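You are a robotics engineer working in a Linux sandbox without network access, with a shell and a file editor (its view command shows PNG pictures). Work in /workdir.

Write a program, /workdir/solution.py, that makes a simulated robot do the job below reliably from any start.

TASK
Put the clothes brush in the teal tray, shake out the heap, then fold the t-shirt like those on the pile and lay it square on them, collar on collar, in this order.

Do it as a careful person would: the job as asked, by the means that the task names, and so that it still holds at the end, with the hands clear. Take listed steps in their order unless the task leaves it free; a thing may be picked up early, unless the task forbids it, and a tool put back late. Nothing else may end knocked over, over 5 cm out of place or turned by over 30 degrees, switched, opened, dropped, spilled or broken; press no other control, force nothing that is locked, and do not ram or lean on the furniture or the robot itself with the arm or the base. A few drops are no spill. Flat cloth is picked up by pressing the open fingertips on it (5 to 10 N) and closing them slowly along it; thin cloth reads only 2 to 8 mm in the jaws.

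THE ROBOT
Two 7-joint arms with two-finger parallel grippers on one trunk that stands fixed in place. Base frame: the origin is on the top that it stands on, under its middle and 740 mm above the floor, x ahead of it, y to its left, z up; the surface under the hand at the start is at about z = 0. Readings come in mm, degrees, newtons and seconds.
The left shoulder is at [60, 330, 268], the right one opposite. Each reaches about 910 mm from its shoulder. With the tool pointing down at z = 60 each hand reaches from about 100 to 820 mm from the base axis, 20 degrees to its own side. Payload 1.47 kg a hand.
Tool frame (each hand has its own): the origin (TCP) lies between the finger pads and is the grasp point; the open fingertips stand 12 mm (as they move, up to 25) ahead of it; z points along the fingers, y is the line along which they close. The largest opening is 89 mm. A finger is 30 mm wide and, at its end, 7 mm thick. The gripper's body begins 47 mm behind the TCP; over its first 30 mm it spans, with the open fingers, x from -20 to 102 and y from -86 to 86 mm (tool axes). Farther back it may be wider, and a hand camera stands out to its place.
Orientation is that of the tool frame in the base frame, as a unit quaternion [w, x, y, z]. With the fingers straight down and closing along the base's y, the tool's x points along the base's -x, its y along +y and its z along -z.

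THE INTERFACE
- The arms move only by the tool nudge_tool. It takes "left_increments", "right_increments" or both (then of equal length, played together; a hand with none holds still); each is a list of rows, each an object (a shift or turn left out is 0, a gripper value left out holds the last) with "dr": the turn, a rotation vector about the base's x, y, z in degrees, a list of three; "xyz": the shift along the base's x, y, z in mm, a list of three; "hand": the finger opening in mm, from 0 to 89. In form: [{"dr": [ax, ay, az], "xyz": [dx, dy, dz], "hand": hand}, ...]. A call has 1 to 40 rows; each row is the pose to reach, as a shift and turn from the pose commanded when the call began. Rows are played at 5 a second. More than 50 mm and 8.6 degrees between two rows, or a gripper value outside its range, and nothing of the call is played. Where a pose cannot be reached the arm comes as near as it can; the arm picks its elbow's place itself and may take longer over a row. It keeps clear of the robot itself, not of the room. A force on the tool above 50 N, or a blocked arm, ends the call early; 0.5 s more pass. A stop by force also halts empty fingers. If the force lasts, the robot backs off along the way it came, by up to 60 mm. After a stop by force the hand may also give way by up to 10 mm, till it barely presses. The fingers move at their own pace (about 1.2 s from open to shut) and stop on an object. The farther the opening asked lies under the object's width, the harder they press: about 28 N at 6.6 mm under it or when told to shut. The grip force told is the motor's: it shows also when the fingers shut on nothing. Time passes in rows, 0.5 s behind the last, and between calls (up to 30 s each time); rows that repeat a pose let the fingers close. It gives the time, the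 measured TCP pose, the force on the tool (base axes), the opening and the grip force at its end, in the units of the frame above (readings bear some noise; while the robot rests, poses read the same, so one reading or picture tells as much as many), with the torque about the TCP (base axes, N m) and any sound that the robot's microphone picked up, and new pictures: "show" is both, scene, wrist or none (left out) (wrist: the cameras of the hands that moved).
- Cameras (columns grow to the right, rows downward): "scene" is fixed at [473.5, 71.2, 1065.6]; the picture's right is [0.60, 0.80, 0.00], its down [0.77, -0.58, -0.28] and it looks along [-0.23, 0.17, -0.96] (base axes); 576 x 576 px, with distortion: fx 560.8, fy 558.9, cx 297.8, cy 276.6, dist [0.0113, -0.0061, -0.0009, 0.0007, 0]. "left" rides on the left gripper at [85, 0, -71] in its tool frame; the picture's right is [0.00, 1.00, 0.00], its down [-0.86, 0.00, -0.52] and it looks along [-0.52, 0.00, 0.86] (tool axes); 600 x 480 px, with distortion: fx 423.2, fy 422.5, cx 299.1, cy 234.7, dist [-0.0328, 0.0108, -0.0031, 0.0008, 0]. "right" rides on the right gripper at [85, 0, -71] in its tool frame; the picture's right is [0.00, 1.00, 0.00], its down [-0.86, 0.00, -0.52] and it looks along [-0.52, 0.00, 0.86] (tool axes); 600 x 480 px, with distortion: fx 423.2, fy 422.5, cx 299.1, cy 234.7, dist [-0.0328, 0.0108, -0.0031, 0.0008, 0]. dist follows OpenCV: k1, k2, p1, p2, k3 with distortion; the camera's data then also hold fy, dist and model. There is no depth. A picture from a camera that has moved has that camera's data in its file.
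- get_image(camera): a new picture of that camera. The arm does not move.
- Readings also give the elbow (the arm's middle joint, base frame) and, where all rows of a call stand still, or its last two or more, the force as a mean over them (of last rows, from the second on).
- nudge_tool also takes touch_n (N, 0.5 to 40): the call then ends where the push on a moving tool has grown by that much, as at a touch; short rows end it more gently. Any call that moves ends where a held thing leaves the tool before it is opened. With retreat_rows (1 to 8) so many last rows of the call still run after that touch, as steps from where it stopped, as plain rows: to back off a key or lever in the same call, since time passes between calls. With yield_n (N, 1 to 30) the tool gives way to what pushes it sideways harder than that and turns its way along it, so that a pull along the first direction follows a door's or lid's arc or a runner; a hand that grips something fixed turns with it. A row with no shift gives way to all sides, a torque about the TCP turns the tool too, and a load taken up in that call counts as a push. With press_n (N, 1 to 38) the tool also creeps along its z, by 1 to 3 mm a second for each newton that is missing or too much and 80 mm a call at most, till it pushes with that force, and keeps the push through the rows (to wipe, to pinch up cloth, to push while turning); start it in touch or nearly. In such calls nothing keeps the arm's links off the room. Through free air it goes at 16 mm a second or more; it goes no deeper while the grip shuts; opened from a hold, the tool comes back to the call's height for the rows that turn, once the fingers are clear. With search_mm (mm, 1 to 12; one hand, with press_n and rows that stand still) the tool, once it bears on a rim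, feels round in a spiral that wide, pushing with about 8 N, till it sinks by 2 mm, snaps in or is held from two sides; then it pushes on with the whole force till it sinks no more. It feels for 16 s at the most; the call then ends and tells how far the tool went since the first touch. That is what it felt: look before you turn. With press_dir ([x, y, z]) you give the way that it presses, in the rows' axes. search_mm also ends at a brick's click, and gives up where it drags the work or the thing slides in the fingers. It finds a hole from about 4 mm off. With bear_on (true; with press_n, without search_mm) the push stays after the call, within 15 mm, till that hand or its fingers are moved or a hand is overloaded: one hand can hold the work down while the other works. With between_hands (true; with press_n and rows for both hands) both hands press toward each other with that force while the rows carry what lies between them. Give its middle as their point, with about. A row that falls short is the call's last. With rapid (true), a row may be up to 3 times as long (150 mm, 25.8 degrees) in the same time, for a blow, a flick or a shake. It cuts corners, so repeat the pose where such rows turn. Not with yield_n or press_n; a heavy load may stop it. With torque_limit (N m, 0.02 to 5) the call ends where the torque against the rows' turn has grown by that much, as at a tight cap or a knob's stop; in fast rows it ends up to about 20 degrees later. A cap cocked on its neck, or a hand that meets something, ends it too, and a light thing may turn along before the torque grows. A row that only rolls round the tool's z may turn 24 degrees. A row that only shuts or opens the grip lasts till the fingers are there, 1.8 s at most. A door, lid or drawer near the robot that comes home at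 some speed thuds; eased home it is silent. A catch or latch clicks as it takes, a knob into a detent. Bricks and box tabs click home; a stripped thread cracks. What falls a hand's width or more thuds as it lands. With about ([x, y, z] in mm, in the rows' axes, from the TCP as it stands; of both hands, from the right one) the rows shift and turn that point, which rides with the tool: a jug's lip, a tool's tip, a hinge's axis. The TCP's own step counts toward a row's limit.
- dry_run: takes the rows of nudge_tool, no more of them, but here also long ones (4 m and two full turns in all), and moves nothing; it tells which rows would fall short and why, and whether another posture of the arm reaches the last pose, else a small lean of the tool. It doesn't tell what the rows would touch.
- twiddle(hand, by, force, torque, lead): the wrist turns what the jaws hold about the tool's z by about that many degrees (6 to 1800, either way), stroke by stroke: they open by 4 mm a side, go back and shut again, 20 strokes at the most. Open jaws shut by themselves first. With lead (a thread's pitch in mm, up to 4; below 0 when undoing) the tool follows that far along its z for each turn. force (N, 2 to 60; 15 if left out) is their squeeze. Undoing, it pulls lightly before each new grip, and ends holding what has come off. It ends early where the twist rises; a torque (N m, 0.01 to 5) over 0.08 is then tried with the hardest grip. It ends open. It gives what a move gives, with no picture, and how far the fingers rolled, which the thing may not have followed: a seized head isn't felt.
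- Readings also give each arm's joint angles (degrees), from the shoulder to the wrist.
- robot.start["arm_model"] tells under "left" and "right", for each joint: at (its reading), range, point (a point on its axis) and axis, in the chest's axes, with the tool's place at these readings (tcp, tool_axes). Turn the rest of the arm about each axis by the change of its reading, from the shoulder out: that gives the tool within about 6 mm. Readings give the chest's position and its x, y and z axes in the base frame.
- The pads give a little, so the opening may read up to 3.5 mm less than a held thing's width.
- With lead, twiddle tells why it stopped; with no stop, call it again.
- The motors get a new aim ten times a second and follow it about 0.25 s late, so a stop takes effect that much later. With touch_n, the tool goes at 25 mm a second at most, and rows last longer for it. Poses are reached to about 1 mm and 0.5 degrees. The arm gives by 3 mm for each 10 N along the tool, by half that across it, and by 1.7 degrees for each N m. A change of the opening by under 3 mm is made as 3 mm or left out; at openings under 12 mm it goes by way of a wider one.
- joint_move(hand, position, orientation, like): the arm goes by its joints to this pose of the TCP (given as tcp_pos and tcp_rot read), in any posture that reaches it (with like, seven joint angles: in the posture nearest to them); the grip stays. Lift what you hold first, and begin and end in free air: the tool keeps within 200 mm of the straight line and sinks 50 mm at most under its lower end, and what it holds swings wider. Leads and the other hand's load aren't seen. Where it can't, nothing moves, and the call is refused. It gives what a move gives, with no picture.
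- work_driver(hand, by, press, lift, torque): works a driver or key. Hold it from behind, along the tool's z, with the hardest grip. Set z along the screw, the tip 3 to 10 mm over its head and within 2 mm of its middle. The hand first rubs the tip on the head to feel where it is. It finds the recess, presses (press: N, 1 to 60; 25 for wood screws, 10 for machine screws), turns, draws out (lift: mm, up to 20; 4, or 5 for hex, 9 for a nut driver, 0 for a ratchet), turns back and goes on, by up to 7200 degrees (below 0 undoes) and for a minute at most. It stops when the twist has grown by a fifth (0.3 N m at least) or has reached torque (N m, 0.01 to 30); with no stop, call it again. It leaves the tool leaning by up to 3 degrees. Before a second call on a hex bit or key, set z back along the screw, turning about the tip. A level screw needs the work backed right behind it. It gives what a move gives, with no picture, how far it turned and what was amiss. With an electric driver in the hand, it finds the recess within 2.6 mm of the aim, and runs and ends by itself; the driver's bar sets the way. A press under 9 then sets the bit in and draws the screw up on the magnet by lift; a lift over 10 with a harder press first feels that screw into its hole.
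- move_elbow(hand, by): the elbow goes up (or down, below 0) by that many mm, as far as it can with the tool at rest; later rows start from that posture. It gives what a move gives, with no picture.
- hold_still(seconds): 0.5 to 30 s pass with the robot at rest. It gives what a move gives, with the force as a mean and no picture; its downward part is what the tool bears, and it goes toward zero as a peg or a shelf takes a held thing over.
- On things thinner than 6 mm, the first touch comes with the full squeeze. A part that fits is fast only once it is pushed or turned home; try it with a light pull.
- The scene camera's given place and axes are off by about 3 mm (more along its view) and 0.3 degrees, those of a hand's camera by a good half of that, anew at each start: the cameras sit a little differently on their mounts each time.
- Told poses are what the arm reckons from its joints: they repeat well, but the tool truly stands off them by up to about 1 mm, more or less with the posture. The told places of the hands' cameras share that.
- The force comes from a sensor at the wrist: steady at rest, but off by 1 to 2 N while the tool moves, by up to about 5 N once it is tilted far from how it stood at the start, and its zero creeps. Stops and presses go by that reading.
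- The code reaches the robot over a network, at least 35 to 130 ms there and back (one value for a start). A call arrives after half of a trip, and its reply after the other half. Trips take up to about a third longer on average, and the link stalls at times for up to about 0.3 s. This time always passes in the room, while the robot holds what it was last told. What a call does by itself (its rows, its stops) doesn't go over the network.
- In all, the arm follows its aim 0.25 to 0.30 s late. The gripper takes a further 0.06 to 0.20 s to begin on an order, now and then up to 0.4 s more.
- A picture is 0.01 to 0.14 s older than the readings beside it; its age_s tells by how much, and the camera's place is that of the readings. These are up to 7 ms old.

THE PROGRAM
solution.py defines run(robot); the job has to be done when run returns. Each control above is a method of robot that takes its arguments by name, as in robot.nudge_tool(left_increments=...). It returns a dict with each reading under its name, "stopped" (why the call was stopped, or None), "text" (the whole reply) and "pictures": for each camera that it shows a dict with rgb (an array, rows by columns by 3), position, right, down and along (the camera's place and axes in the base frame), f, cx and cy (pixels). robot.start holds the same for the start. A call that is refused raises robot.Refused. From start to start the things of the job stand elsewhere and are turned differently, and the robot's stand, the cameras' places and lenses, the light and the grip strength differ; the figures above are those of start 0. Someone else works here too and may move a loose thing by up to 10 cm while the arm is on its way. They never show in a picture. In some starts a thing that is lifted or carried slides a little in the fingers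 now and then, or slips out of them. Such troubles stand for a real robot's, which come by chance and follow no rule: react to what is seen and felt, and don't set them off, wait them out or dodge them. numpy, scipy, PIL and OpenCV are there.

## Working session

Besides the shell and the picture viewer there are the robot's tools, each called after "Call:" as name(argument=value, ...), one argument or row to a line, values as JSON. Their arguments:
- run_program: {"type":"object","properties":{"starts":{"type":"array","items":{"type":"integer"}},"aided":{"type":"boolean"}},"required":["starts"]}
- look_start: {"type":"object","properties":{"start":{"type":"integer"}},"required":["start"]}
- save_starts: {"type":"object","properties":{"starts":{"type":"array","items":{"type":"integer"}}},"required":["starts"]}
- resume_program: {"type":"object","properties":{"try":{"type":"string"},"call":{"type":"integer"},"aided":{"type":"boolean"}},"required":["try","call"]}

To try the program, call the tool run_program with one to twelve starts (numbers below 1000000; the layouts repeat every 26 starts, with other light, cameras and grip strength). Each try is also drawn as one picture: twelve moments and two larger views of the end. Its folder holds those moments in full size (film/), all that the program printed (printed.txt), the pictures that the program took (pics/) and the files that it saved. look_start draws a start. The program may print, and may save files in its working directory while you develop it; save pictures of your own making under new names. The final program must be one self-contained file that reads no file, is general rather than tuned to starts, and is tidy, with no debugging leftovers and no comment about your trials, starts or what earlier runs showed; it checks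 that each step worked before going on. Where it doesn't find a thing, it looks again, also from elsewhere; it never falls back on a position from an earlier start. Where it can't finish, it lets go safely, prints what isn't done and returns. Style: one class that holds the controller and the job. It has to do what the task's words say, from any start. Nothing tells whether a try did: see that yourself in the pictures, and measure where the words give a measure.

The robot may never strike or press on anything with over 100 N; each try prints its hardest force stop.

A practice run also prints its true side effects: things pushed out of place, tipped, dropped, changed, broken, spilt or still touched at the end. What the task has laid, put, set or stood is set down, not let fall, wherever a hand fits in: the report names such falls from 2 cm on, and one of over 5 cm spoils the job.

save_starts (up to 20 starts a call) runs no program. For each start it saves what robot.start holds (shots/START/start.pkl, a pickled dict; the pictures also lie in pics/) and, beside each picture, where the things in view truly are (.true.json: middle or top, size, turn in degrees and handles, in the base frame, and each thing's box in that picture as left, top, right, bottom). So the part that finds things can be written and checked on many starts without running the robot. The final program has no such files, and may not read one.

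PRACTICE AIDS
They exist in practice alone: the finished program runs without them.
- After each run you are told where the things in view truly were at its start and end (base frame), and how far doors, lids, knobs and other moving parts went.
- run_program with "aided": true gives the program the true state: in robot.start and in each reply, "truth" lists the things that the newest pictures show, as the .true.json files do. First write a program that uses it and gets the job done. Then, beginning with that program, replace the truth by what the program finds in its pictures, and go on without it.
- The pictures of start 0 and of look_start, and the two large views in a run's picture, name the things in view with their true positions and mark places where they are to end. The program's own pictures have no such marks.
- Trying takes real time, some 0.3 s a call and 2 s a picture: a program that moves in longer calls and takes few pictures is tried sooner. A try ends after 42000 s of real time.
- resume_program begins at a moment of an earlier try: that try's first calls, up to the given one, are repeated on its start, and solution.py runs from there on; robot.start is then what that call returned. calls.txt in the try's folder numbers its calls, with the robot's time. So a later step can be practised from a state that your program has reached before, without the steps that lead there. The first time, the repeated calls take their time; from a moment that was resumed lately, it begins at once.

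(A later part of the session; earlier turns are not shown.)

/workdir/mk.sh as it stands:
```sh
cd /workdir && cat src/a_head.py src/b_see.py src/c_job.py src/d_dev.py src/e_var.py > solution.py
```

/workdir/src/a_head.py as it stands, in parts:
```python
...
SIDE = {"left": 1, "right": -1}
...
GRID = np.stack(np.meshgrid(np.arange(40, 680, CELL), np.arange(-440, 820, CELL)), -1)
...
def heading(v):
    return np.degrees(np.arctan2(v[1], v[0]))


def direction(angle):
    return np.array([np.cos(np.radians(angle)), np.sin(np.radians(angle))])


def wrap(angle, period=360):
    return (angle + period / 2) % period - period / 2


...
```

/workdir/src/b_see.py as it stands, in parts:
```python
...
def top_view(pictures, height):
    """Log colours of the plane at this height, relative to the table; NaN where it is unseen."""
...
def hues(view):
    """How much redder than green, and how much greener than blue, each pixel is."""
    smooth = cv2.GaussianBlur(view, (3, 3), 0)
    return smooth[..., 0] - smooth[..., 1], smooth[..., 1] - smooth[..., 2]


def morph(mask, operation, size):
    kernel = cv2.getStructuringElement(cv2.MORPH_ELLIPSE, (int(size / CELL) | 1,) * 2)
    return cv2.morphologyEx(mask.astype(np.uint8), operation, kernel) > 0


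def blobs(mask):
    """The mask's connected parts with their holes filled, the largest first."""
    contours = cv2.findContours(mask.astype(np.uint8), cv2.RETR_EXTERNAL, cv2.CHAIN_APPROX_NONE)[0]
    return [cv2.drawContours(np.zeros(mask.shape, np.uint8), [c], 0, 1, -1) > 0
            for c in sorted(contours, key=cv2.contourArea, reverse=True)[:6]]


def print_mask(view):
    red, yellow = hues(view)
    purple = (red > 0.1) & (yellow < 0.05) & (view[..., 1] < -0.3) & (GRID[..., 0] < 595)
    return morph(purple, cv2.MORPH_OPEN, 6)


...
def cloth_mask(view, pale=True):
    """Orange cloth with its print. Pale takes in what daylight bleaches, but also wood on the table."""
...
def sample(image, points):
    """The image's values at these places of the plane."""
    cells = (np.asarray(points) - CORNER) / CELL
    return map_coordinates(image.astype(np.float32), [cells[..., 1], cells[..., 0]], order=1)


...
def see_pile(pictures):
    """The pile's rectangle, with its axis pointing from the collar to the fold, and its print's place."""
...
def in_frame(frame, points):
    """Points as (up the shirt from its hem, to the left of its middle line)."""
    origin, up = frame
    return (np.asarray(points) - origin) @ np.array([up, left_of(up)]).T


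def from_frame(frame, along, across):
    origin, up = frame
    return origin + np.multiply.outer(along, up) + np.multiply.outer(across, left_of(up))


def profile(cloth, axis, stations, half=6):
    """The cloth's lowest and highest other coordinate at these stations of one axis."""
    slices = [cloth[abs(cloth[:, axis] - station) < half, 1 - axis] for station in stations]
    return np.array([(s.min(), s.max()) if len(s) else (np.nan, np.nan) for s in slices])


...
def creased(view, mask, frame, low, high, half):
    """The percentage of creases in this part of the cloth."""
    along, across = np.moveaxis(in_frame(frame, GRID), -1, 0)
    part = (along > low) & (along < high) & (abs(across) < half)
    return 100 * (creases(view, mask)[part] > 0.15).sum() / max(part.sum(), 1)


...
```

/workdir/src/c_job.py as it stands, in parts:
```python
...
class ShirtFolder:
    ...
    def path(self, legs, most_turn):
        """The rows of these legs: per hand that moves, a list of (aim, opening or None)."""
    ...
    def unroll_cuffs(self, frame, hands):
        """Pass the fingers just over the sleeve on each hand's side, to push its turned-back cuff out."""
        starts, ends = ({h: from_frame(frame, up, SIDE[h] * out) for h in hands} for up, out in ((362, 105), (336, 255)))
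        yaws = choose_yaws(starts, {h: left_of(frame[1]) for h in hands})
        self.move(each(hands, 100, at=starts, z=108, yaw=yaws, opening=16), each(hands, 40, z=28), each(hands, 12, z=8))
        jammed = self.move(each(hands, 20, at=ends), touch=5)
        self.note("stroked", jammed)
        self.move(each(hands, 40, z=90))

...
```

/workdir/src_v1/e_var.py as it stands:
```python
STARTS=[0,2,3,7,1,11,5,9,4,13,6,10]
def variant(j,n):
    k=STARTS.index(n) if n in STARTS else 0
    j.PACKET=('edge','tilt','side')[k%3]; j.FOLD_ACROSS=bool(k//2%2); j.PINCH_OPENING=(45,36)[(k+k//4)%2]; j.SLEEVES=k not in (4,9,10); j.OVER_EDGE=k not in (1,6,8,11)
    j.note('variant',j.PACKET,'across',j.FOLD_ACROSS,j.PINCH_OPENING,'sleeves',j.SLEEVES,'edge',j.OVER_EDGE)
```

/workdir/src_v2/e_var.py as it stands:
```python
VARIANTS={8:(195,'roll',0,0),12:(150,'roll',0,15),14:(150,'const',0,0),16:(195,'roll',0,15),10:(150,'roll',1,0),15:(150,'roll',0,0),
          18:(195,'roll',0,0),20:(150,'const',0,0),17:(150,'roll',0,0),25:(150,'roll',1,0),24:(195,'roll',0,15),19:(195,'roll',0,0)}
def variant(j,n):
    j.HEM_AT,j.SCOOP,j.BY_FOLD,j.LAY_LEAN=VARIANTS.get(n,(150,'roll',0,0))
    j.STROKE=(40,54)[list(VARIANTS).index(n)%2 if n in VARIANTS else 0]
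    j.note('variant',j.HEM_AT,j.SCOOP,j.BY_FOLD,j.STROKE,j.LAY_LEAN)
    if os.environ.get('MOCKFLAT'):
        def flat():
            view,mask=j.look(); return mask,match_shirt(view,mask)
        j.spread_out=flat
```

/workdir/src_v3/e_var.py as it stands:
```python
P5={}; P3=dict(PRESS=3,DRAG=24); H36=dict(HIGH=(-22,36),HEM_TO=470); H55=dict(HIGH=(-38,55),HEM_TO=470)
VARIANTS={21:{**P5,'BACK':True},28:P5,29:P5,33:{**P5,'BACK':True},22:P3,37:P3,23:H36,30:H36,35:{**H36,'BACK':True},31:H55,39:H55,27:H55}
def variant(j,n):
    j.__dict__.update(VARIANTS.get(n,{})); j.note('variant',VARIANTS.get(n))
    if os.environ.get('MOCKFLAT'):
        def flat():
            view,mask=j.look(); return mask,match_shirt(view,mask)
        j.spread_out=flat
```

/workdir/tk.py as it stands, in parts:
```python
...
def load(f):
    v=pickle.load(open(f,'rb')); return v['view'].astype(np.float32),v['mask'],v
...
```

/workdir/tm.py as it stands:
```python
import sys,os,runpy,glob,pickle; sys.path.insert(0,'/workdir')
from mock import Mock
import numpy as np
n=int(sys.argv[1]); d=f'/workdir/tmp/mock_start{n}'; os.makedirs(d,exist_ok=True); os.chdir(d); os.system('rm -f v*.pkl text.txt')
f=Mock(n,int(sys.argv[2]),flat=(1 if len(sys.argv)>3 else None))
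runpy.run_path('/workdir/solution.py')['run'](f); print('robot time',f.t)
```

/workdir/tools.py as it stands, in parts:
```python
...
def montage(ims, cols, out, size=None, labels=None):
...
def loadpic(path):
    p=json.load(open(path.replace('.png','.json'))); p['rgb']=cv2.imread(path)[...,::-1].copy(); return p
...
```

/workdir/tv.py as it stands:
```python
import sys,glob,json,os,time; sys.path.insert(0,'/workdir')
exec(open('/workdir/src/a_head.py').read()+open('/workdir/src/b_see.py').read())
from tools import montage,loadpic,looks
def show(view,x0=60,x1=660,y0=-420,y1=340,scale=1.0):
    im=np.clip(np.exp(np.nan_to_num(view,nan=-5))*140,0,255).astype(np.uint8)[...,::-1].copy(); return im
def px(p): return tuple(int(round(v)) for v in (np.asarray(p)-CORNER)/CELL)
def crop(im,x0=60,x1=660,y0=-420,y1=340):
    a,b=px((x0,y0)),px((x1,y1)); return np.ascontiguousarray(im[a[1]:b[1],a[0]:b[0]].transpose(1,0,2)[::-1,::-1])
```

```bash
cd /workdir; python3 - <<'E'
p='src/c_job.py'; s=open(p).read()
a='''        starts, ends = ({h: from_frame(frame, up, SIDE[h] * out) for h in hands} for up, out in ((362, 105), (336, 255)))
'''
assert a in s
s=s.replace(a,'''        starts = {h: from_frame(frame, 362, SIDE[h] * 105) for h in hands}
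        ends = {h: from_frame(frame, 336, SIDE[h] * 255) for h in hands}
''')
open(p,'w').write(s)
E
cat > t28.py <<'E'
from tv import *
import pickle
for d in sys.argv[1:]:
    fin=[v for v in (pickle.load(open(f,'rb')) for f in sorted(glob.glob(d+'/v*.pkl'))[-2:]) if v['what']=='final']
    if not fin: continue
    v=fin[-1]; view=v['view'].astype(np.float32); m=blobs(print_mask(view)&v['mask'])[0]; core=morph(m,cv2.MORPH_ERODE,8)&print_mask(view); r,y=hues(view)
    cl=morph(v['mask']&~morph(m,cv2.MORPH_DILATE,20),cv2.MORPH_ERODE,20)
    print(os.path.basename(d),m.sum(),'print r %.2f y %.2f g %.2f'%(np.median(r[core]),np.median(y[core]),np.median(view[...,1][core])),'cloth r %.2f r+y %.2f'%(np.median(r[cl]),np.median((r+y)[cl])),np.round(in_frame(v['pile']['frame'],v['pile']['print'])),round(v['pile']['length']),round(v['pile']['width']))
E
python3 t28.py runs/012_* runs/013_* runs/015_* runs/016_* runs/017_* 2>&1 | tail -40
```

```text
012_start22 774 print r 0.20 y -0.19 g -1.06 cloth r 0.52 r+y 0.96 [69. -1.] 234 208
012_start23 776 print r 0.22 y -0.20 g -0.98 cloth r 0.56 r+y 1.03 [69. -5.] 232 206
012_start27 755 print r 0.18 y -0.20 g -1.02 cloth r 0.48 r+y 0.93 [70.  0.] 231 208
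012_start28 792 print r 0.17 y -0.23 g -1.04 cloth r 0.48 r+y 0.91 [69. -1.] 230 206
012_start29 850 print r 0.16 y -0.20 g -0.99 cloth r 0.50 r+y 0.95 [69. -2.] 235 207
012_start30 726 print r 0.23 y -0.16 g -1.03 cloth r 0.53 r+y 1.01 [69. -1.] 230 207
012_start31 803 print r 0.22 y -0.18 g -1.05 cloth r 0.53 r+y 1.02 [69. -3.] 232 206
012_start37 880 print r 0.20 y -0.24 g -1.05 cloth r 0.53 r+y 0.96 [70. -1.] 232 208
012_start39 863 print r 0.17 y -0.21 g -0.96 cloth r 0.49 r+y 0.96 [69. -0.] 233 208
013_start40 808 print r 0.16 y -0.25 g -0.98 cloth r 0.54 r+y 0.99 [71. -4.] 232 206
013_start41 880 print r 0.19 y -0.21 g -1.06 cloth r 0.52 r+y 0.96 [69. -4.] 236 208
013_start42 850 print r 0.19 y -0.22 g -1.05 cloth r 0.52 r+y 0.96 [70. -1.] 233 208
013_start44 753 print r 0.24 y -0.18 g -1.13 cloth r 0.56 r+y 1.03 [70. -0.] 233 209
013_start45 799 print r 0.20 y -0.21 g -1.02 cloth r 0.53 r+y 0.95 [68. -1.] 234 208
013_start46 807 print r 0.18 y -0.21 g -0.90 cloth r 0.49 r+y 0.91 [69. -1.] 236 208
013_start58 853 print r 0.17 y -0.26 g -1.03 cloth r 0.51 r+y 0.92 [69.  1.] 235 209
013_start60 811 print r 0.21 y -0.22 g -1.07 cloth r 0.55 r+y 0.98 [69. -0.] 232 207
013_start63 675 print r 0.26 y -0.15 g -1.18 cloth r 0.55 r+y 1.03 [72.  1.] 232 208
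015_start50 781 print r 0.26 y -0.17 g -1.20 cloth r 0.52 r+y 0.95 [70. -2.] 236 210
015_start59 779 print r 0.21 y -0.19 g -1.07 cloth r 0.54 r+y 1.01 [70. -0.] 236 209
015_start61 838 print r 0.23 y -0.21 g -1.12 cloth r 0.54 r+y 0.95 [70.  1.] 235 211
015_start66 842 print r 0.20 y -0.22 g -1.10 cloth r 0.50 r+y 0.90 [69. -2.] 231 207
015_start70 816 print r 0.21 y -0.21 g -1.04 cloth r 0.53 r+y 0.96 [69. -1.] 233 208
015_start76 749 print r 0.22 y -0.19 g -1.10 cloth r 0.55 r+y 1.02 [68. -1.] 232 207
017_start101 802 print r 0.17 y -0.22 g -0.95 cloth r 0.47 r+y 0.89 [70. -4.] 230 206
017_start90 815 print r 0.22 y -0.19 g -1.06 cloth r 0.55 r+y 1.01 [69. -1.] 233 208
017_start91 860 print r 0.17 y -0.22 g -1.03 cloth r 0.51 r+y 0.94 [68. -0.] 234 207
017_start92 754 print r 0.23 y -0.22 g -1.02 cloth r 0.54 r+y 0.98 [69. -4.] 230 204
017_start93 795 print r 0.16 y -0.20 g -0.87 cloth r 0.48 r+y 0.93 [69. -4.] 232 204
017_start97 840 print r 0.19 y -0.20 g -1.02 cloth r 0.51 r+y 0.96 [70. -1.] 236 208
017_start98 732 print r 0.24 y -0.19 g -1.14 cloth r 0.52 r+y 0.98 [68. -1.] 234 207
017_start99 811 print r 0.20 y -0.20 g -1.04 cloth r 0.54 r+y 1.00 [69.  0.] 233 209
```

```bash
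cd /workdir; sh mk.sh; MOCKFLAT=1 python3 tm.py 21 1 flat; tail -4 tmp/mock_start21/log.txt | cut -c1-160; python3 mkfinal.py; python3 tm.py 3 2; python3 tm.py 7 1 flat
```

```text
Not done: shake out the t-shirt, fold it and lay it on the pile (the t-shirt does not lie neat and square on the pile)
robot time 91.90000000000049
#39 82/19 down | l [481,527,86] o4.0 Fz0.1 r [492,369,94] o4.0 Fz-0.1
#43 89/20 final v04 ([416,443] [1,0.07]) 0 [nan,nan] | l [416,545,450] o89.0 Fz0.0 r [370,-100,350] o89.0 Fz0.0
#43 89/21 checked 5.7 8.3 [nan,nan] 1.1 | l [416,545,450] o89.0 Fz0.0 r [370,-100,350] o89.0 Fz0.0
#43 89/21 trouble the t-shirt does not lie neat and square on the pile | l [416,545,450] o89.0 Fz0.0 r [370,-100,350] o89.0 Fz0.0
Not done: shake out the t-shirt, fold it and lay it on the pile (the t-shirt does not lie open)
robot time 925.2945945946533
Not done: shake out the t-shirt, fold it and lay it on the pile (the t-shirt does not lie open)
robot time 906.0027027027578
```

```bash
cd /workdir; python3 mkfinal.py; mkdir -p src_v8; cp src/*.py src_v8/; cp solution.py src_v8/final.py; md5sum solution.py; ls runs | sed 's/.*start//' | sort -n | tail -3
```

```text
c1f4c8b33bf99dbc2da76c2eebdf17ef  solution.py
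99
101
101
```

Call:
run_program(
  starts=[104,106,107,108,109,111,113,116,117,120,122,128],
)

```text
start 104: the program ran to its end; ended at 339 s after 146 calls; force stops 0; side effects: none; picture: runs/019_start104/film.png
truly, at the start (base frame, mm): clothes brush middle [487.0, 251.0, 15.0], turned 73.0 degrees; teal tray top [361.0, 646.0, 4.0], turned 85.0 degrees; orange t-shirt middle [438.0, 11.0, 37.0], its own corners (two of the hem, then the upper outer ends) [[521.0, 2.0, 2.0], [430.0, -15.0, 2.0], [420.0, 113.0, 1.0], [495.0, -63.0, 1.0]], the middle of its top edge [342.0, 75.0, 2.0], 17% lying open; folded orange t-shirt middle [374.0, 460.0, 40.0], turned 91.0 degrees; folded orange t-shirt middle [377.0, 456.0, 19.0], turned 88.0 degrees; shirt board middle [377.0, 458.0, 5.0], turned 90.0 degrees; teal tray middle [361.0, 646.0, 10.0], turned 85.0 degrees; yellow duster middle [118.0, 658.0, 22.0], its own corners [[-4.0, 639.0, 21.0], [58.0, 664.0, 0.0], [226.0, 642.0, 2.0], [251.0, 664.0, 25.0]], 20% lying open
truly, at the end (base frame, mm): clothes brush middle [361.0, 643.0, 19.0], turned 85.0 degrees; orange t-shirt middle [386.0, 459.0, 65.0], its own corners (two of the hem, then the upper outer ends) [[264.0, 395.0, 55.0], [297.0, 525.0, 52.0], [353.0, 412.0, 77.0], [367.0, 497.0, 55.0]], the middle of its top edge [268.0, 458.0, 52.0], 27% lying open; folded orange t-shirt middle [374.0, 460.0, 40.0], turned 91.0 degrees

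start 106: the program ran to its end; ended at 373 s after 157 calls; force stops 0; side effects: none; picture: runs/019_start106/film.png
truly, at the start (base frame, mm): clothes brush middle [510.0, 261.0, 15.0], turned 85.0 degrees; teal tray top [432.0, 641.0, 4.0], turned 110.0 degrees; orange t-shirt middle [441.0, 43.0, 38.0], its own corners (two of the hem, then the upper outer ends) [[417.0, 99.0, 4.0], [460.0, 57.0, 2.0], [427.0, -77.0, 1.0], [371.0, 48.0, 1.0]], the middle of its top edge [438.0, 18.0, 68.0], 16% lying open; folded orange t-shirt middle [392.0, 434.0, 40.0], turned 91.0 degrees; folded orange t-shirt middle [395.0, 430.0, 19.0], turned 89.0 degrees; shirt board middle [395.0, 433.0, 5.0], turned 90.0 degrees; teal tray middle [432.0, 641.0, 10.0], turned 110.0 degrees
truly, at the end (base frame, mm): clothes brush middle [432.0, 638.0, 19.0], turned 110.0 degrees; teal tray top [432.0, 641.0, 4.0], turned 110.0 degrees; orange t-shirt middle [405.0, 443.0, 66.0], its own corners (two of the hem, then the upper outer ends) [[308.0, 378.0, 57.0], [311.0, 509.0, 60.0], [358.0, 516.0, 81.0], [373.0, 447.0, 78.0]], the middle of its top edge [286.0, 444.0, 52.0], 27% lying open; folded orange t-shirt middle [392.0, 434.0, 40.0], turned 91.0 degrees

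start 107: the program ran to its end; ended at 321 s after 133 calls; force stops 0; side effects: none; picture: runs/019_start107/film.png
truly, at the start (base frame, mm): clothes brush middle [479.0, 255.0, 15.0], turned 69.0 degrees; teal tray top [428.0, 647.0, 4.0], turned 85.0 degrees; orange t-shirt middle [432.0, 29.0, 37.0], its own corners (two of the hem, then the upper outer ends) [[349.0, 38.0, 2.0], [440.0, 55.0, 2.0], [450.0, -73.0, 1.0], [375.0, 103.0, 1.0]], the middle of its top edge [528.0, -35.0, 2.0], 17% lying open; folded orange t-shirt middle [348.0, 448.0, 40.0], turned 97.0 degrees; folded orange t-shirt middle [347.0, 440.0, 19.0], turned 94.0 degrees; shirt board middle [350.0, 447.0, 5.0], turned 96.0 degrees; teal tray middle [428.0, 647.0, 10.0], turned 85.0 degrees; yellow duster middle [118.0, 658.0, 22.0], its own corners [[-4.0, 639.0, 21.0], [58.0, 664.0, 0.0], [226.0, 642.0, 2.0], [251.0, 664.0, 25.0]], 20% lying open
truly, at the end (base frame, mm): clothes brush middle [429.0, 648.0, 19.0], turned 85.0 degrees; orange t-shirt middle [361.0, 451.0, 67.0], its own corners (two of the hem, then the upper outer ends) [[310.0, 331.0, 49.0], [255.0, 504.0, 52.0], [337.0, 415.0, 65.0], [324.0, 467.0, 71.0]], the middle of its top edge [241.0, 442.0, 52.0], 27% lying open; folded orange t-shirt middle [348.0, 448.0, 40.0], turned 97.0 degrees

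start 108: the program ran to its end; ended at 251 s after 100 calls; force stops 0; side effects: none; picture: runs/019_start108/film.png
truly, at the start (base frame, mm): clothes brush middle [459.0, 255.0, 15.0], turned 103.0 degrees; teal tray top [418.0, 639.0, 4.0], turned 91.0 degrees; orange t-shirt middle [438.0, 11.0, 37.0], its own corners (two of the hem, then the upper outer ends) [[521.0, 2.0, 2.0], [430.0, -15.0, 2.0], [420.0, 113.0, 1.0], [495.0, -63.0, 1.0]], the middle of its top edge [342.0, 75.0, 2.0], 17% lying open; folded orange t-shirt middle [437.0, 444.0, 40.0], turned 94.0 degrees; folded orange t-shirt middle [436.0, 438.0, 19.0], turned 92.0 degrees; shirt board middle [439.0, 443.0, 5.0], turned 93.0 degrees; teal tray middle [418.0, 639.0, 10.0], turned 91.0 degrees
truly, at the end (base frame, mm): clothes brush middle [418.0, 639.0, 19.0], turned 90.0 degrees; orange t-shirt middle [446.0, 443.0, 66.0], its own corners (two of the hem, then the upper outer ends) [[350.0, 375.0, 59.0], [339.0, 507.0, 55.0], [409.0, 407.0, 78.0], [415.0, 471.0, 56.0]], the middle of its top edge [327.0, 442.0, 52.0], 27% lying open; folded orange t-shirt middle [437.0, 444.0, 40.0], turned 94.0 degrees

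start 109: the program ran to its end; ended at 257 s after 118 calls; force stops 0; side effects: none; picture: runs/019_start109/film.png
truly, at the start (base frame, mm): clothes brush middle [532.0, 249.0, 15.0], turned 85.0 degrees; teal tray top [407.0, 647.0, 4.0], turned 61.0 degrees; orange t-shirt middle [432.0, 29.0, 37.0], its own corners (two of the hem, then the upper outer ends) [[349.0, 38.0, 2.0], [440.0, 55.0, 2.0], [450.0, -73.0, 1.0], [375.0, 103.0, 1.0]], the middle of its top edge [528.0, -35.0, 2.0], 17% lying open; folded orange t-shirt middle [400.0, 431.0, 40.0], turned 90.0 degrees; folded orange t-shirt middle [403.0, 428.0, 19.0], turned 88.0 degrees; shirt board middle [403.0, 430.0, 5.0], turned 89.0 degrees; teal tray middle [407.0, 647.0, 10.0], turned 61.0 degrees
truly, at the end (base frame, mm): clothes brush middle [406.0, 644.0, 19.0], turned 61.0 degrees; orange t-shirt middle [410.0, 428.0, 66.0], its own corners (two of the hem, then the upper outer ends) [[312.0, 389.0, 59.0], [309.0, 497.0, 55.0], [369.0, 389.0, 78.0], [369.0, 451.0, 60.0]], the middle of its top edge [295.0, 433.0, 52.0], 27% lying open; folded orange t-shirt middle [400.0, 431.0, 40.0], turned 90.0 degrees

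start 111: the program ran to its end; ended at 327 s after 140 calls; force stops 0; side effects: none; picture: runs/019_start111/film.png
truly, at the start (base frame, mm): clothes brush middle [484.0, 288.0, 15.0], turned 88.0 degrees; teal tray top [449.0, 650.0, 4.0], turned 88.0 degrees; orange t-shirt middle [429.0, -3.0, 38.0], its own corners (two of the hem, then the upper outer ends) [[453.0, -59.0, 4.0], [410.0, -17.0, 2.0], [443.0, 117.0, 1.0], [499.0, -8.0, 1.0]], the middle of its top edge [432.0, 22.0, 68.0], 16% lying open; folded orange t-shirt middle [345.0, 461.0, 40.0], turned 89.0 degrees; folded orange t-shirt middle [348.0, 459.0, 19.0], turned 87.0 degrees; shirt board middle [348.0, 460.0, 5.0], turned 88.0 degrees; teal tray middle [449.0, 650.0, 10.0], turned 88.0 degrees
truly, at the end (base frame, mm): clothes brush middle [449.0, 648.0, 19.0], turned 89.0 degrees; teal tray top [449.0, 650.0, 4.0], turned 88.0 degrees; orange t-shirt middle [360.0, 463.0, 65.0], its own corners (two of the hem, then the upper outer ends) [[261.0, 406.0, 58.0], [254.0, 530.0, 61.0], [320.0, 426.0, 78.0], [339.0, 503.0, 58.0]], the middle of its top edge [245.0, 463.0, 52.0], 26% lying open; folded orange t-shirt middle [345.0, 461.0, 40.0], turned 89.0 degrees

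start 113: the program ran to its end; ended at 348 s after 153 calls; force stops 0; side effects: none; picture: runs/019_start113/film.png
truly, at the start (base frame, mm): clothes brush middle [504.0, 257.0, 15.0], turned 64.0 degrees; teal tray top [421.0, 638.0, 4.0], turned 88.0 degrees; orange t-shirt middle [429.0, -3.0, 38.0], its own corners (two of the hem, then the upper outer ends) [[453.0, -59.0, 4.0], [410.0, -17.0, 2.0], [443.0, 117.0, 1.0], [499.0, -8.0, 1.0]], the middle of its top edge [432.0, 22.0, 68.0], 16% lying open; folded orange t-shirt middle [372.0, 447.0, 40.0], turned 94.0 degrees; folded orange t-shirt middle [371.0, 441.0, 19.0], turned 92.0 degrees; shirt board middle [374.0, 446.0, 5.0], turned 93.0 degrees; teal tray middle [421.0, 638.0, 10.0], turned 88.0 degrees
truly, at the end (base frame, mm): clothes brush middle [421.0, 637.0, 19.0], turned 88.0 degrees; teal tray top [421.0, 638.0, 4.0], turned 88.0 degrees; orange t-shirt middle [385.0, 449.0, 65.0], its own corners (two of the hem, then the upper outer ends) [[298.0, 376.0, 71.0], [276.0, 514.0, 53.0], [350.0, 417.0, 73.0], [362.0, 473.0, 56.0]], the middle of its top edge [272.0, 432.0, 52.0], 27% lying open; folded orange t-shirt middle [372.0, 447.0, 40.0], turned 94.0 degrees

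start 116: the program ran to its end; ended at 326 s after 136 calls; force stops 0; side effects: none; picture: runs/019_start116/film.png
truly, at the start (base frame, mm): clothes brush middle [515.0, 268.0, 15.0], turned 86.0 degrees; teal tray top [423.0, 642.0, 4.0], turned 91.0 degrees; orange t-shirt middle [438.0, 11.0, 37.0], its own corners (two of the hem, then the upper outer ends) [[521.0, 2.0, 2.0], [430.0, -15.0, 2.0], [420.0, 113.0, 1.0], [495.0, -63.0, 1.0]], the middle of its top edge [342.0, 75.0, 2.0], 17% lying open; folded orange t-shirt middle [398.0, 441.0, 40.0], turned 85.0 degrees; folded orange t-shirt middle [400.0, 442.0, 19.0], turned 83.0 degrees; shirt board middle [400.0, 439.0, 5.0], turned 84.0 degrees; teal tray middle [423.0, 642.0, 10.0], turned 91.0 degrees
truly, at the end (base frame, mm): clothes brush middle [424.0, 640.0, 19.0], turned 90.0 degrees; teal tray top [423.0, 642.0, 4.0], turned 91.0 degrees; orange t-shirt middle [411.0, 443.0, 66.0], its own corners (two of the hem, then the upper outer ends) [[297.0, 392.0, 56.0], [316.0, 509.0, 66.0], [382.0, 404.0, 74.0], [378.0, 469.0, 60.0]], the middle of its top edge [296.0, 464.0, 52.0], 26% lying open; folded orange t-shirt middle [398.0, 441.0, 40.0], turned 85.0 degrees

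start 117: the program ran to its end; ended at 454 s after 191 calls; force stops 0; side effects: none; picture: runs/019_start117/film.png
truly, at the start (base frame, mm): clothes brush middle [536.0, 264.0, 15.0], turned 69.0 degrees; teal tray top [435.0, 645.0, 4.0], turned 90.0 degrees; orange t-shirt middle [441.0, 43.0, 38.0], its own corners (two of the hem, then the upper outer ends) [[417.0, 99.0, 4.0], [460.0, 57.0, 2.0], [427.0, -77.0, 1.0], [371.0, 48.0, 1.0]], the middle of its top edge [438.0, 18.0, 68.0], 16% lying open; folded orange t-shirt middle [371.0, 456.0, 40.0], turned 96.0 degrees; folded orange t-shirt middle [370.0, 449.0, 19.0], turned 94.0 degrees; shirt board middle [373.0, 456.0, 5.0], turned 95.0 degrees; teal tray middle [435.0, 645.0, 10.0], turned 90.0 degrees; yellow duster middle [118.0, 658.0, 22.0], its own corners [[-4.0, 639.0, 21.0], [58.0, 664.0, 0.0], [226.0, 642.0, 2.0], [251.0, 664.0, 25.0]], 20% lying open
truly, at the end (base frame, mm): clothes brush middle [436.0, 642.0, 19.0], turned 90.0 degrees; orange t-shirt middle [384.0, 458.0, 66.0], its own corners (two of the hem, then the upper outer ends) [[285.0, 381.0, 56.0], [283.0, 503.0, 67.0], [343.0, 422.0, 75.0], [343.0, 489.0, 64.0]], the middle of its top edge [272.0, 447.0, 52.0], 26% lying open; folded orange t-shirt middle [371.0, 456.0, 40.0], turned 96.0 degrees

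start 120: the program ran to its end; ended at 423 s after 182 calls; force stops 0; side effects: none; picture: runs/019_start120/film.png
truly, at the start (base frame, mm): clothes brush middle [463.0, 247.0, 15.0], turned 83.0 degrees; teal tray top [432.0, 650.0, 4.0], turned 83.0 degrees; orange t-shirt middle [441.0, 43.0, 38.0], its own corners (two of the hem, then the upper outer ends) [[417.0, 99.0, 4.0], [460.0, 57.0, 2.0], [427.0, -77.0, 1.0], [371.0, 48.0, 1.0]], the middle of its top edge [438.0, 18.0, 68.0], 16% lying open; folded orange t-shirt middle [428.0, 441.0, 40.0], turned 98.0 degrees; folded orange t-shirt middle [428.0, 432.0, 19.0], turned 96.0 degrees; shirt board middle [431.0, 441.0, 5.0], turned 97.0 degrees; teal tray middle [432.0, 650.0, 10.0], turned 83.0 degrees
truly, at the end (base frame, mm): clothes brush middle [433.0, 648.0, 19.0], turned 83.0 degrees; teal tray top [432.0, 650.0, 4.0], turned 83.0 degrees; orange t-shirt middle [444.0, 447.0, 66.0], its own corners (two of the hem, then the upper outer ends) [[370.0, 385.0, 64.0], [323.0, 497.0, 58.0], [397.0, 411.0, 80.0], [408.0, 470.0, 59.0]], the middle of its top edge [330.0, 434.0, 52.0], 27% lying open; folded orange t-shirt middle [428.0, 441.0, 40.0], turned 98.0 degrees

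start 122: the program ran to its end; ended at 361 s after 158 calls; force stops 0; side effects: none; picture: runs/019_start122/film.png
truly, at the start (base frame, mm): clothes brush middle [513.0, 250.0, 15.0], turned 88.0 degrees; teal tray top [407.0, 638.0, 4.0], turned 94.0 degrees; orange t-shirt middle [432.0, 29.0, 37.0], its own corners (two of the hem, then the upper outer ends) [[349.0, 38.0, 2.0], [440.0, 55.0, 2.0], [450.0, -73.0, 1.0], [375.0, 103.0, 1.0]], the middle of its top edge [528.0, -35.0, 2.0], 17% lying open; folded orange t-shirt middle [388.0, 442.0, 40.0], turned 87.0 degrees; folded orange t-shirt middle [391.0, 442.0, 19.0], turned 84.0 degrees; shirt board middle [391.0, 441.0, 5.0], turned 86.0 degrees; teal tray middle [407.0, 638.0, 10.0], turned 94.0 degrees; yellow duster middle [118.0, 658.0, 22.0], its own corners [[-4.0, 639.0, 21.0], [58.0, 664.0, 0.0], [226.0, 642.0, 2.0], [251.0, 664.0, 25.0]], 20% lying open
truly, at the end (base frame, mm): clothes brush middle [405.0, 638.0, 19.0], turned 94.0 degrees; teal tray top [407.0, 638.0, 4.0], turned 94.0 degrees; orange t-shirt middle [399.0, 445.0, 64.0], its own corners (two of the hem, then the upper outer ends) [[307.0, 401.0, 72.0], [297.0, 539.0, 55.0], [350.0, 418.0, 75.0], [365.0, 468.0, 62.0]], the middle of its top edge [282.0, 454.0, 52.0], 29% lying open; folded orange t-shirt middle [389.0, 442.0, 40.0], turned 87.0 degrees

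start 128: the program ran to its end; ended at 268 s after 109 calls; force stops 0; side effects: none; picture: runs/019_start128/film.png
truly, at the start (base frame, mm): clothes brush middle [433.0, 247.0, 15.0], turned 115.0 degrees; teal tray top [434.0, 631.0, 4.0], turned 91.0 degrees; orange t-shirt middle [429.0, -3.0, 38.0], its own corners (two of the hem, then the upper outer ends) [[453.0, -59.0, 4.0], [410.0, -17.0, 2.0], [443.0, 117.0, 1.0], [499.0, -8.0, 1.0]], the middle of its top edge [432.0, 22.0, 68.0], 16% lying open; folded orange t-shirt middle [385.0, 445.0, 40.0], turned 87.0 degrees; folded orange t-shirt middle [388.0, 444.0, 19.0], turned 84.0 degrees; shirt board middle [387.0, 443.0, 5.0], turned 85.0 degrees; teal tray middle [434.0, 631.0, 10.0], turned 91.0 degrees; yellow duster middle [118.0, 658.0, 22.0], its own corners [[-4.0, 639.0, 21.0], [58.0, 664.0, 0.0], [226.0, 642.0, 2.0], [251.0, 664.0, 25.0]], 20% lying open
truly, at the end (base frame, mm): clothes brush middle [433.0, 631.0, 19.0], turned 91.0 degrees; teal tray top [434.0, 631.0, 4.0], turned 91.0 degrees; orange t-shirt middle [393.0, 447.0, 65.0], its own corners (two of the hem, then the upper outer ends) [[277.0, 397.0, 55.0], [279.0, 524.0, 55.0], [363.0, 405.0, 80.0], [349.0, 463.0, 68.0]], the middle of its top edge [276.0, 445.0, 52.0], 27% lying open; folded orange t-shirt middle [385.0, 445.0, 40.0], turned 87.0 degrees
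```

```bash
cd /workdir; md5sum solution.py src_v8/final.py; for d in runs/019_*; do echo "$d: $(cat $d/printed.txt | head -2) pics=$(ls $d/pics 2>/dev/null | wc -l) film=$(ls $d/film 2>/dev/null| wc -l)"; done; cat t7.py t17.py; ls runs/019_start107 runs/019_start107/film; ls runs/019_start107/pics | tail -8; tail -12 runs/019_start107/calls.txt | cut -c1-200
```

```text
c1f4c8b33bf99dbc2da76c2eebdf17ef  solution.py
c1f4c8b33bf99dbc2da76c2eebdf17ef  src_v8/final.py
runs/019_start104:  pics=82 film=12
runs/019_start106:  pics=86 film=12
runs/019_start107:  pics=78 film=12
runs/019_start108:  pics=70 film=12
runs/019_start109:  pics=78 film=12
runs/019_start111:  pics=84 film=12
runs/019_start113:  pics=86 film=12
runs/019_start116:  pics=78 film=12
runs/019_start117:  pics=98 film=12
runs/019_start120:  pics=98 film=12
runs/019_start122:  pics=86 film=12
runs/019_start128:  pics=70 film=12
from tv import *
import pickle
ims=[];lab=[]
def see_pile(p,height=42):
    mask = morph(cloth_mask(top_view([p], height)) & (GRID[..., 1] > 230), cv2.MORPH_OPEN, 30)
    pile = find_rectangle(mask, (205, 290), (185, 260))
    if abs(pile["axis"][1]) > abs(pile["axis"][0]): pile.update(axis=left_of(pile["axis"]), length=pile["width"], width=pile["length"])
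    pile["axis"] = pile["axis"] * np.sign(pile["axis"][0]); return pile
def local(view,fr):
    a,b=np.meshgrid(np.arange(160,-160,-1.),np.arange(150,-150,-1.),indexing='ij'); P=from_frame(fr,a,b)
    im=np.dstack([sample(np.nan_to_num(view[...,k],nan=-5),P) for k in range(3)]); im=np.clip(np.exp(im)*170,0,255).astype(np.uint8)[...,::-1].copy()
    for s in (1,-1): im[160+s*122,::6]=255; im[::6,150+s*107]=255
    return im
for s in (25,10,16,18,20,24,8):
    d=f'runs/009_start{s}'; fs=[f for f in sorted(glob.glob(d+'/pics/*_left.png'))]
    ps=[p for p in map(loadpic,fs[-30:]) if abs(p['position'][1]-630)<6 and p['position'][2]>500]
    pile=see_pile(ps[-2]); fr=(pile['middle'],pile['axis'])
    for p,h in ((ps[-2],50),(ps[-1],68)):
        v=top_view([p],h); m=blobs(morph(cloth_mask(v)&(GRID[...,1]>230),cv2.MORPH_OPEN,8))[0]; pm=blobs(print_mask(v)&m)[0]
        c=in_frame(fr,GRID[pm]); u=np.linalg.svd(c-c.mean(0),full_matrices=False)[2][0]; o=in_frame(fr,GRID[m])
        print(s,h,'print',c.mean(0).round(),pm.sum(),round(wrap(heading(u),180)),'ext',o.min(0).round(),o.max(0).round(),round(pile['length']),round(pile['width']))
        if h>60 or s==25: ims.append(local(v,fr)); lab.append(str(s))
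montage(ims,4,'tmp/m.png',labels=lab)
"""slanted last look of the right camera at the stack"""
from tv import *
ims=[];lab=[]
for d in sys.argv[2:]:
    fs=[f for f in sorted(glob.glob(d+'/pics/*_right.png')) if abs(json.load(open(f[:-3]+'json'))['position'][2]-445)<8 and abs(json.load(open(f[:-3]+'json'))['position'][1]+185)<8]
    if not fs: continue
    p=loadpic(fs[-1]); pile=see_pile([loadpic(d+'/pics/'+sorted(f for f in os.listdir(d+'/pics') if f.endswith('left.png'))[1])])
    u,v=project(p,np.r_[pile['middle'],50]); u,v=int(u),int(v)
    im=p['rgb'][max(v-65,0):v+65,max(u-100,0):u+100][::-1,::-1,::-1]
    ims.append(cv2.resize(np.clip(im*1.3,0,255).astype(np.uint8),None,fx=2.6,fy=2.6,interpolation=cv2.INTER_CUBIC)); lab.append(d[5:].replace('start',''))
montage(ims,int(sys.argv[1]),'tmp/m.png',labels=lab)
runs/019_start107:
calls.txt
film
film.png
pics
printed.txt
solution.py

runs/019_start107/film:
00_0s.png
01_19s.png
02_37s.png
03_67s.png
04_86s.png
05_104s.png
06_124s.png
07_150s.png
08_181s.png
09_230s.png
10_278s.png
11_321s.png
154_right.json
154_right.png
156_left.json
156_left.png
166_right.json
166_right.png
167_left.json
167_left.png
122 293.6 s nudge_tool
123 295.7 s nudge_tool
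124 298.9 s nudge_tool
125 301.1 s nudge_tool
126 303.9 s nudge_tool
127 307.1 s nudge_tool
128 310.3 s nudge_tool
129 312.5 s nudge_tool
130 314.6 s nudge_tool
131 316.8 s nudge_tool
132 319.1 s nudge_tool
133 321.1 s nudge_tool
```

```bash
cd /workdir; cat > t29.py <<'E'
"""final look of an unaided try in the true pile's frame: python3 t29.py COLS SCALE dirs"""
from tv import *
def truth_pile(n):
    for m in range(n%26,130,26):
        f=glob.glob(f'runs/*_start{m}/truth.txt')
    T=sum([json.load(open(f'shots/{n%26}/pics/000_{c}.true.json'))['things'] for c in ('scene','left','right')],[])
    P=[t for t in T if t['name']=='folded orange t-shirt']
    return max(P,key=lambda t:t['centre'][2]) if P else None
def local(view,fr,k):
    a,b=np.meshgrid(np.arange(160,-160,-1/k),np.arange(150,-150,-1/k),indexing='ij'); P=from_frame(fr,a,b)
    im=np.dstack([sample(np.nan_to_num(view[...,c],nan=-5),P) for c in range(3)]); return np.clip(np.exp(im)*170,0,255).astype(np.uint8)[...,::-1].copy()
ims=[];lab=[];k=float(sys.argv[2])
for d in sys.argv[3:]:
    n=int(d.split('start')[-1]); fs=sorted(glob.glob(d+'/pics/*_left.png')); p=loadpic(fs[-1]); t=truth_pile(n)
    if t: fr=(np.array(t['centre'][:2]),direction(t['yaw']-90))
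    else: fr=see_pile([loadpic(fs[1])])['frame']
    v=top_view([p],68); m=blobs(morph(cloth_mask(v),cv2.MORPH_OPEN,8))[0]; c=in_frame(fr,GRID[m])
    ends=profile(c,1,range(-90,91,6),3); sides=profile(c,0,range(-90,101,6),3)
    e=np.median(ends,0); s=np.median(sides,0)
    out=[e[0]-c[:,0].min(),c[:,0].max()-e[1],s[0]-c[:,1].min(),c[:,1].max()-s[1]]
    pm=blobs(print_mask(v)&m)[0]; q=in_frame(fr,GRID[pm]); u=np.linalg.svd(q-q.mean(0),full_matrices=False)[2][0]
    print(n,'true' if t else 'seen','size %.0fx%.0f'%(e[1]-e[0],s[1]-s[0]),'edges',np.round([e[0]+122,e[1]-122,s[0]+107.5,s[1]-107.5]),'out',np.round(out),'print',q.mean(0).round(),'turn',round(wrap(heading(u),180)),'crease %.1f'%creased(v,m,fr,-5,100,85))
    im=local(v,fr,k)
    for sg in (1,-1): im[int(k*(160+sg*122)),::6]=255; im[::6,int(k*(150+sg*107))]=255
    ims.append(im); lab.append(str(n))
montage(ims,int(sys.argv[1]),'tmp/m.png',labels=lab)
E
python3 t29.py 4 1.3 runs/019_*
```

```text
104 true size 231x208 edges [16.  3.  5. -2.] out [9. 2. 3. 3.] print [67. -1.] turn -3 crease 0.0
106 true size 224x219 edges [18. -2. -0.  4.] out [7. 1. 4. 4.] print [61. -4.] turn 0 crease 0.0
107 true size 226x215 edges [18.  0.  2.  2.] out [9. 6. 6. 6.] print [67. -5.] turn -2 crease 0.0
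108 true size 230x215 edges [14. -1. -0. -1.] out [10.  3.  5.  2.] print [57. -5.] turn 1 crease 0.0
109 true size 224x214 edges [16. -4. -2. -2.] out [8. 2. 6. 4.] print [59. -6.] turn -7 crease 0.0
111 true size 231x203 edges [16.  3.  8. -3.] out [6. 3. 4. 3.] print [67. -3.] turn 4 crease 0.0
113 true size 227x216 edges [17.  0.  2.  3.] out [6. 2. 5. 3.] print [63. -4.] turn 3 crease 0.0
116 true size 227x208 edges [16. -1.  6. -2.] out [6. 2. 9. 8.] print [60.  4.] turn -2 crease 0.0
117 true size 227x206 edges [17.  0.  6. -2.] out [8. 3. 2. 3.] print [62. -0.] turn 1 crease 0.0
120 true size 228x202 edges [17.  1. 12. -1.] out [8. 8. 8. 3.] print [64. -1.] turn 0 crease 0.0
122 true size 231x224 edges [14.  1.  4. 13.] out [11.  2.  2.  9.] print [60.  3.] turn 3 crease 0.0
128 true size 230x211 edges [12. -2.  8.  4.] out [9. 2. 3. 2.] print [58.  4.] turn 5 crease 0.0
```

View /workdir/tmp/m.png

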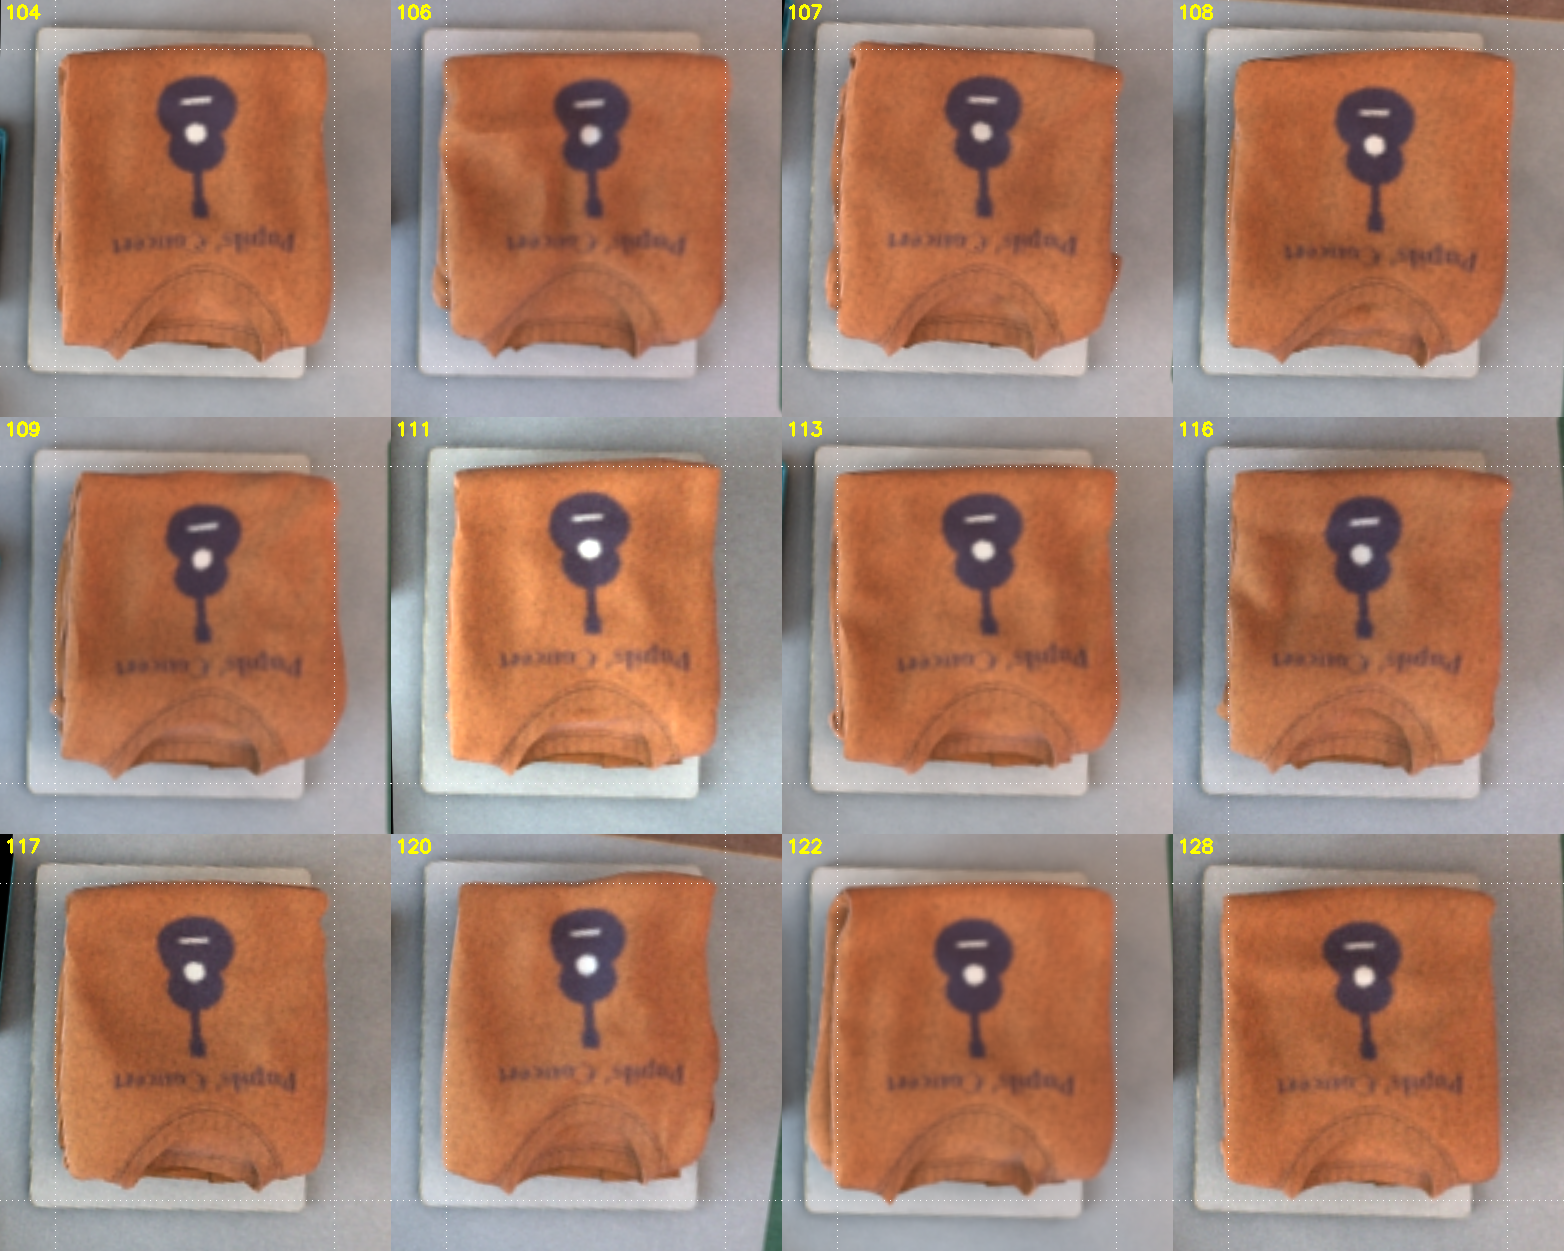

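```bash
cd /workdir; python3 t17.py 3 runs/019_* && echo ok
```

```text
ok
```

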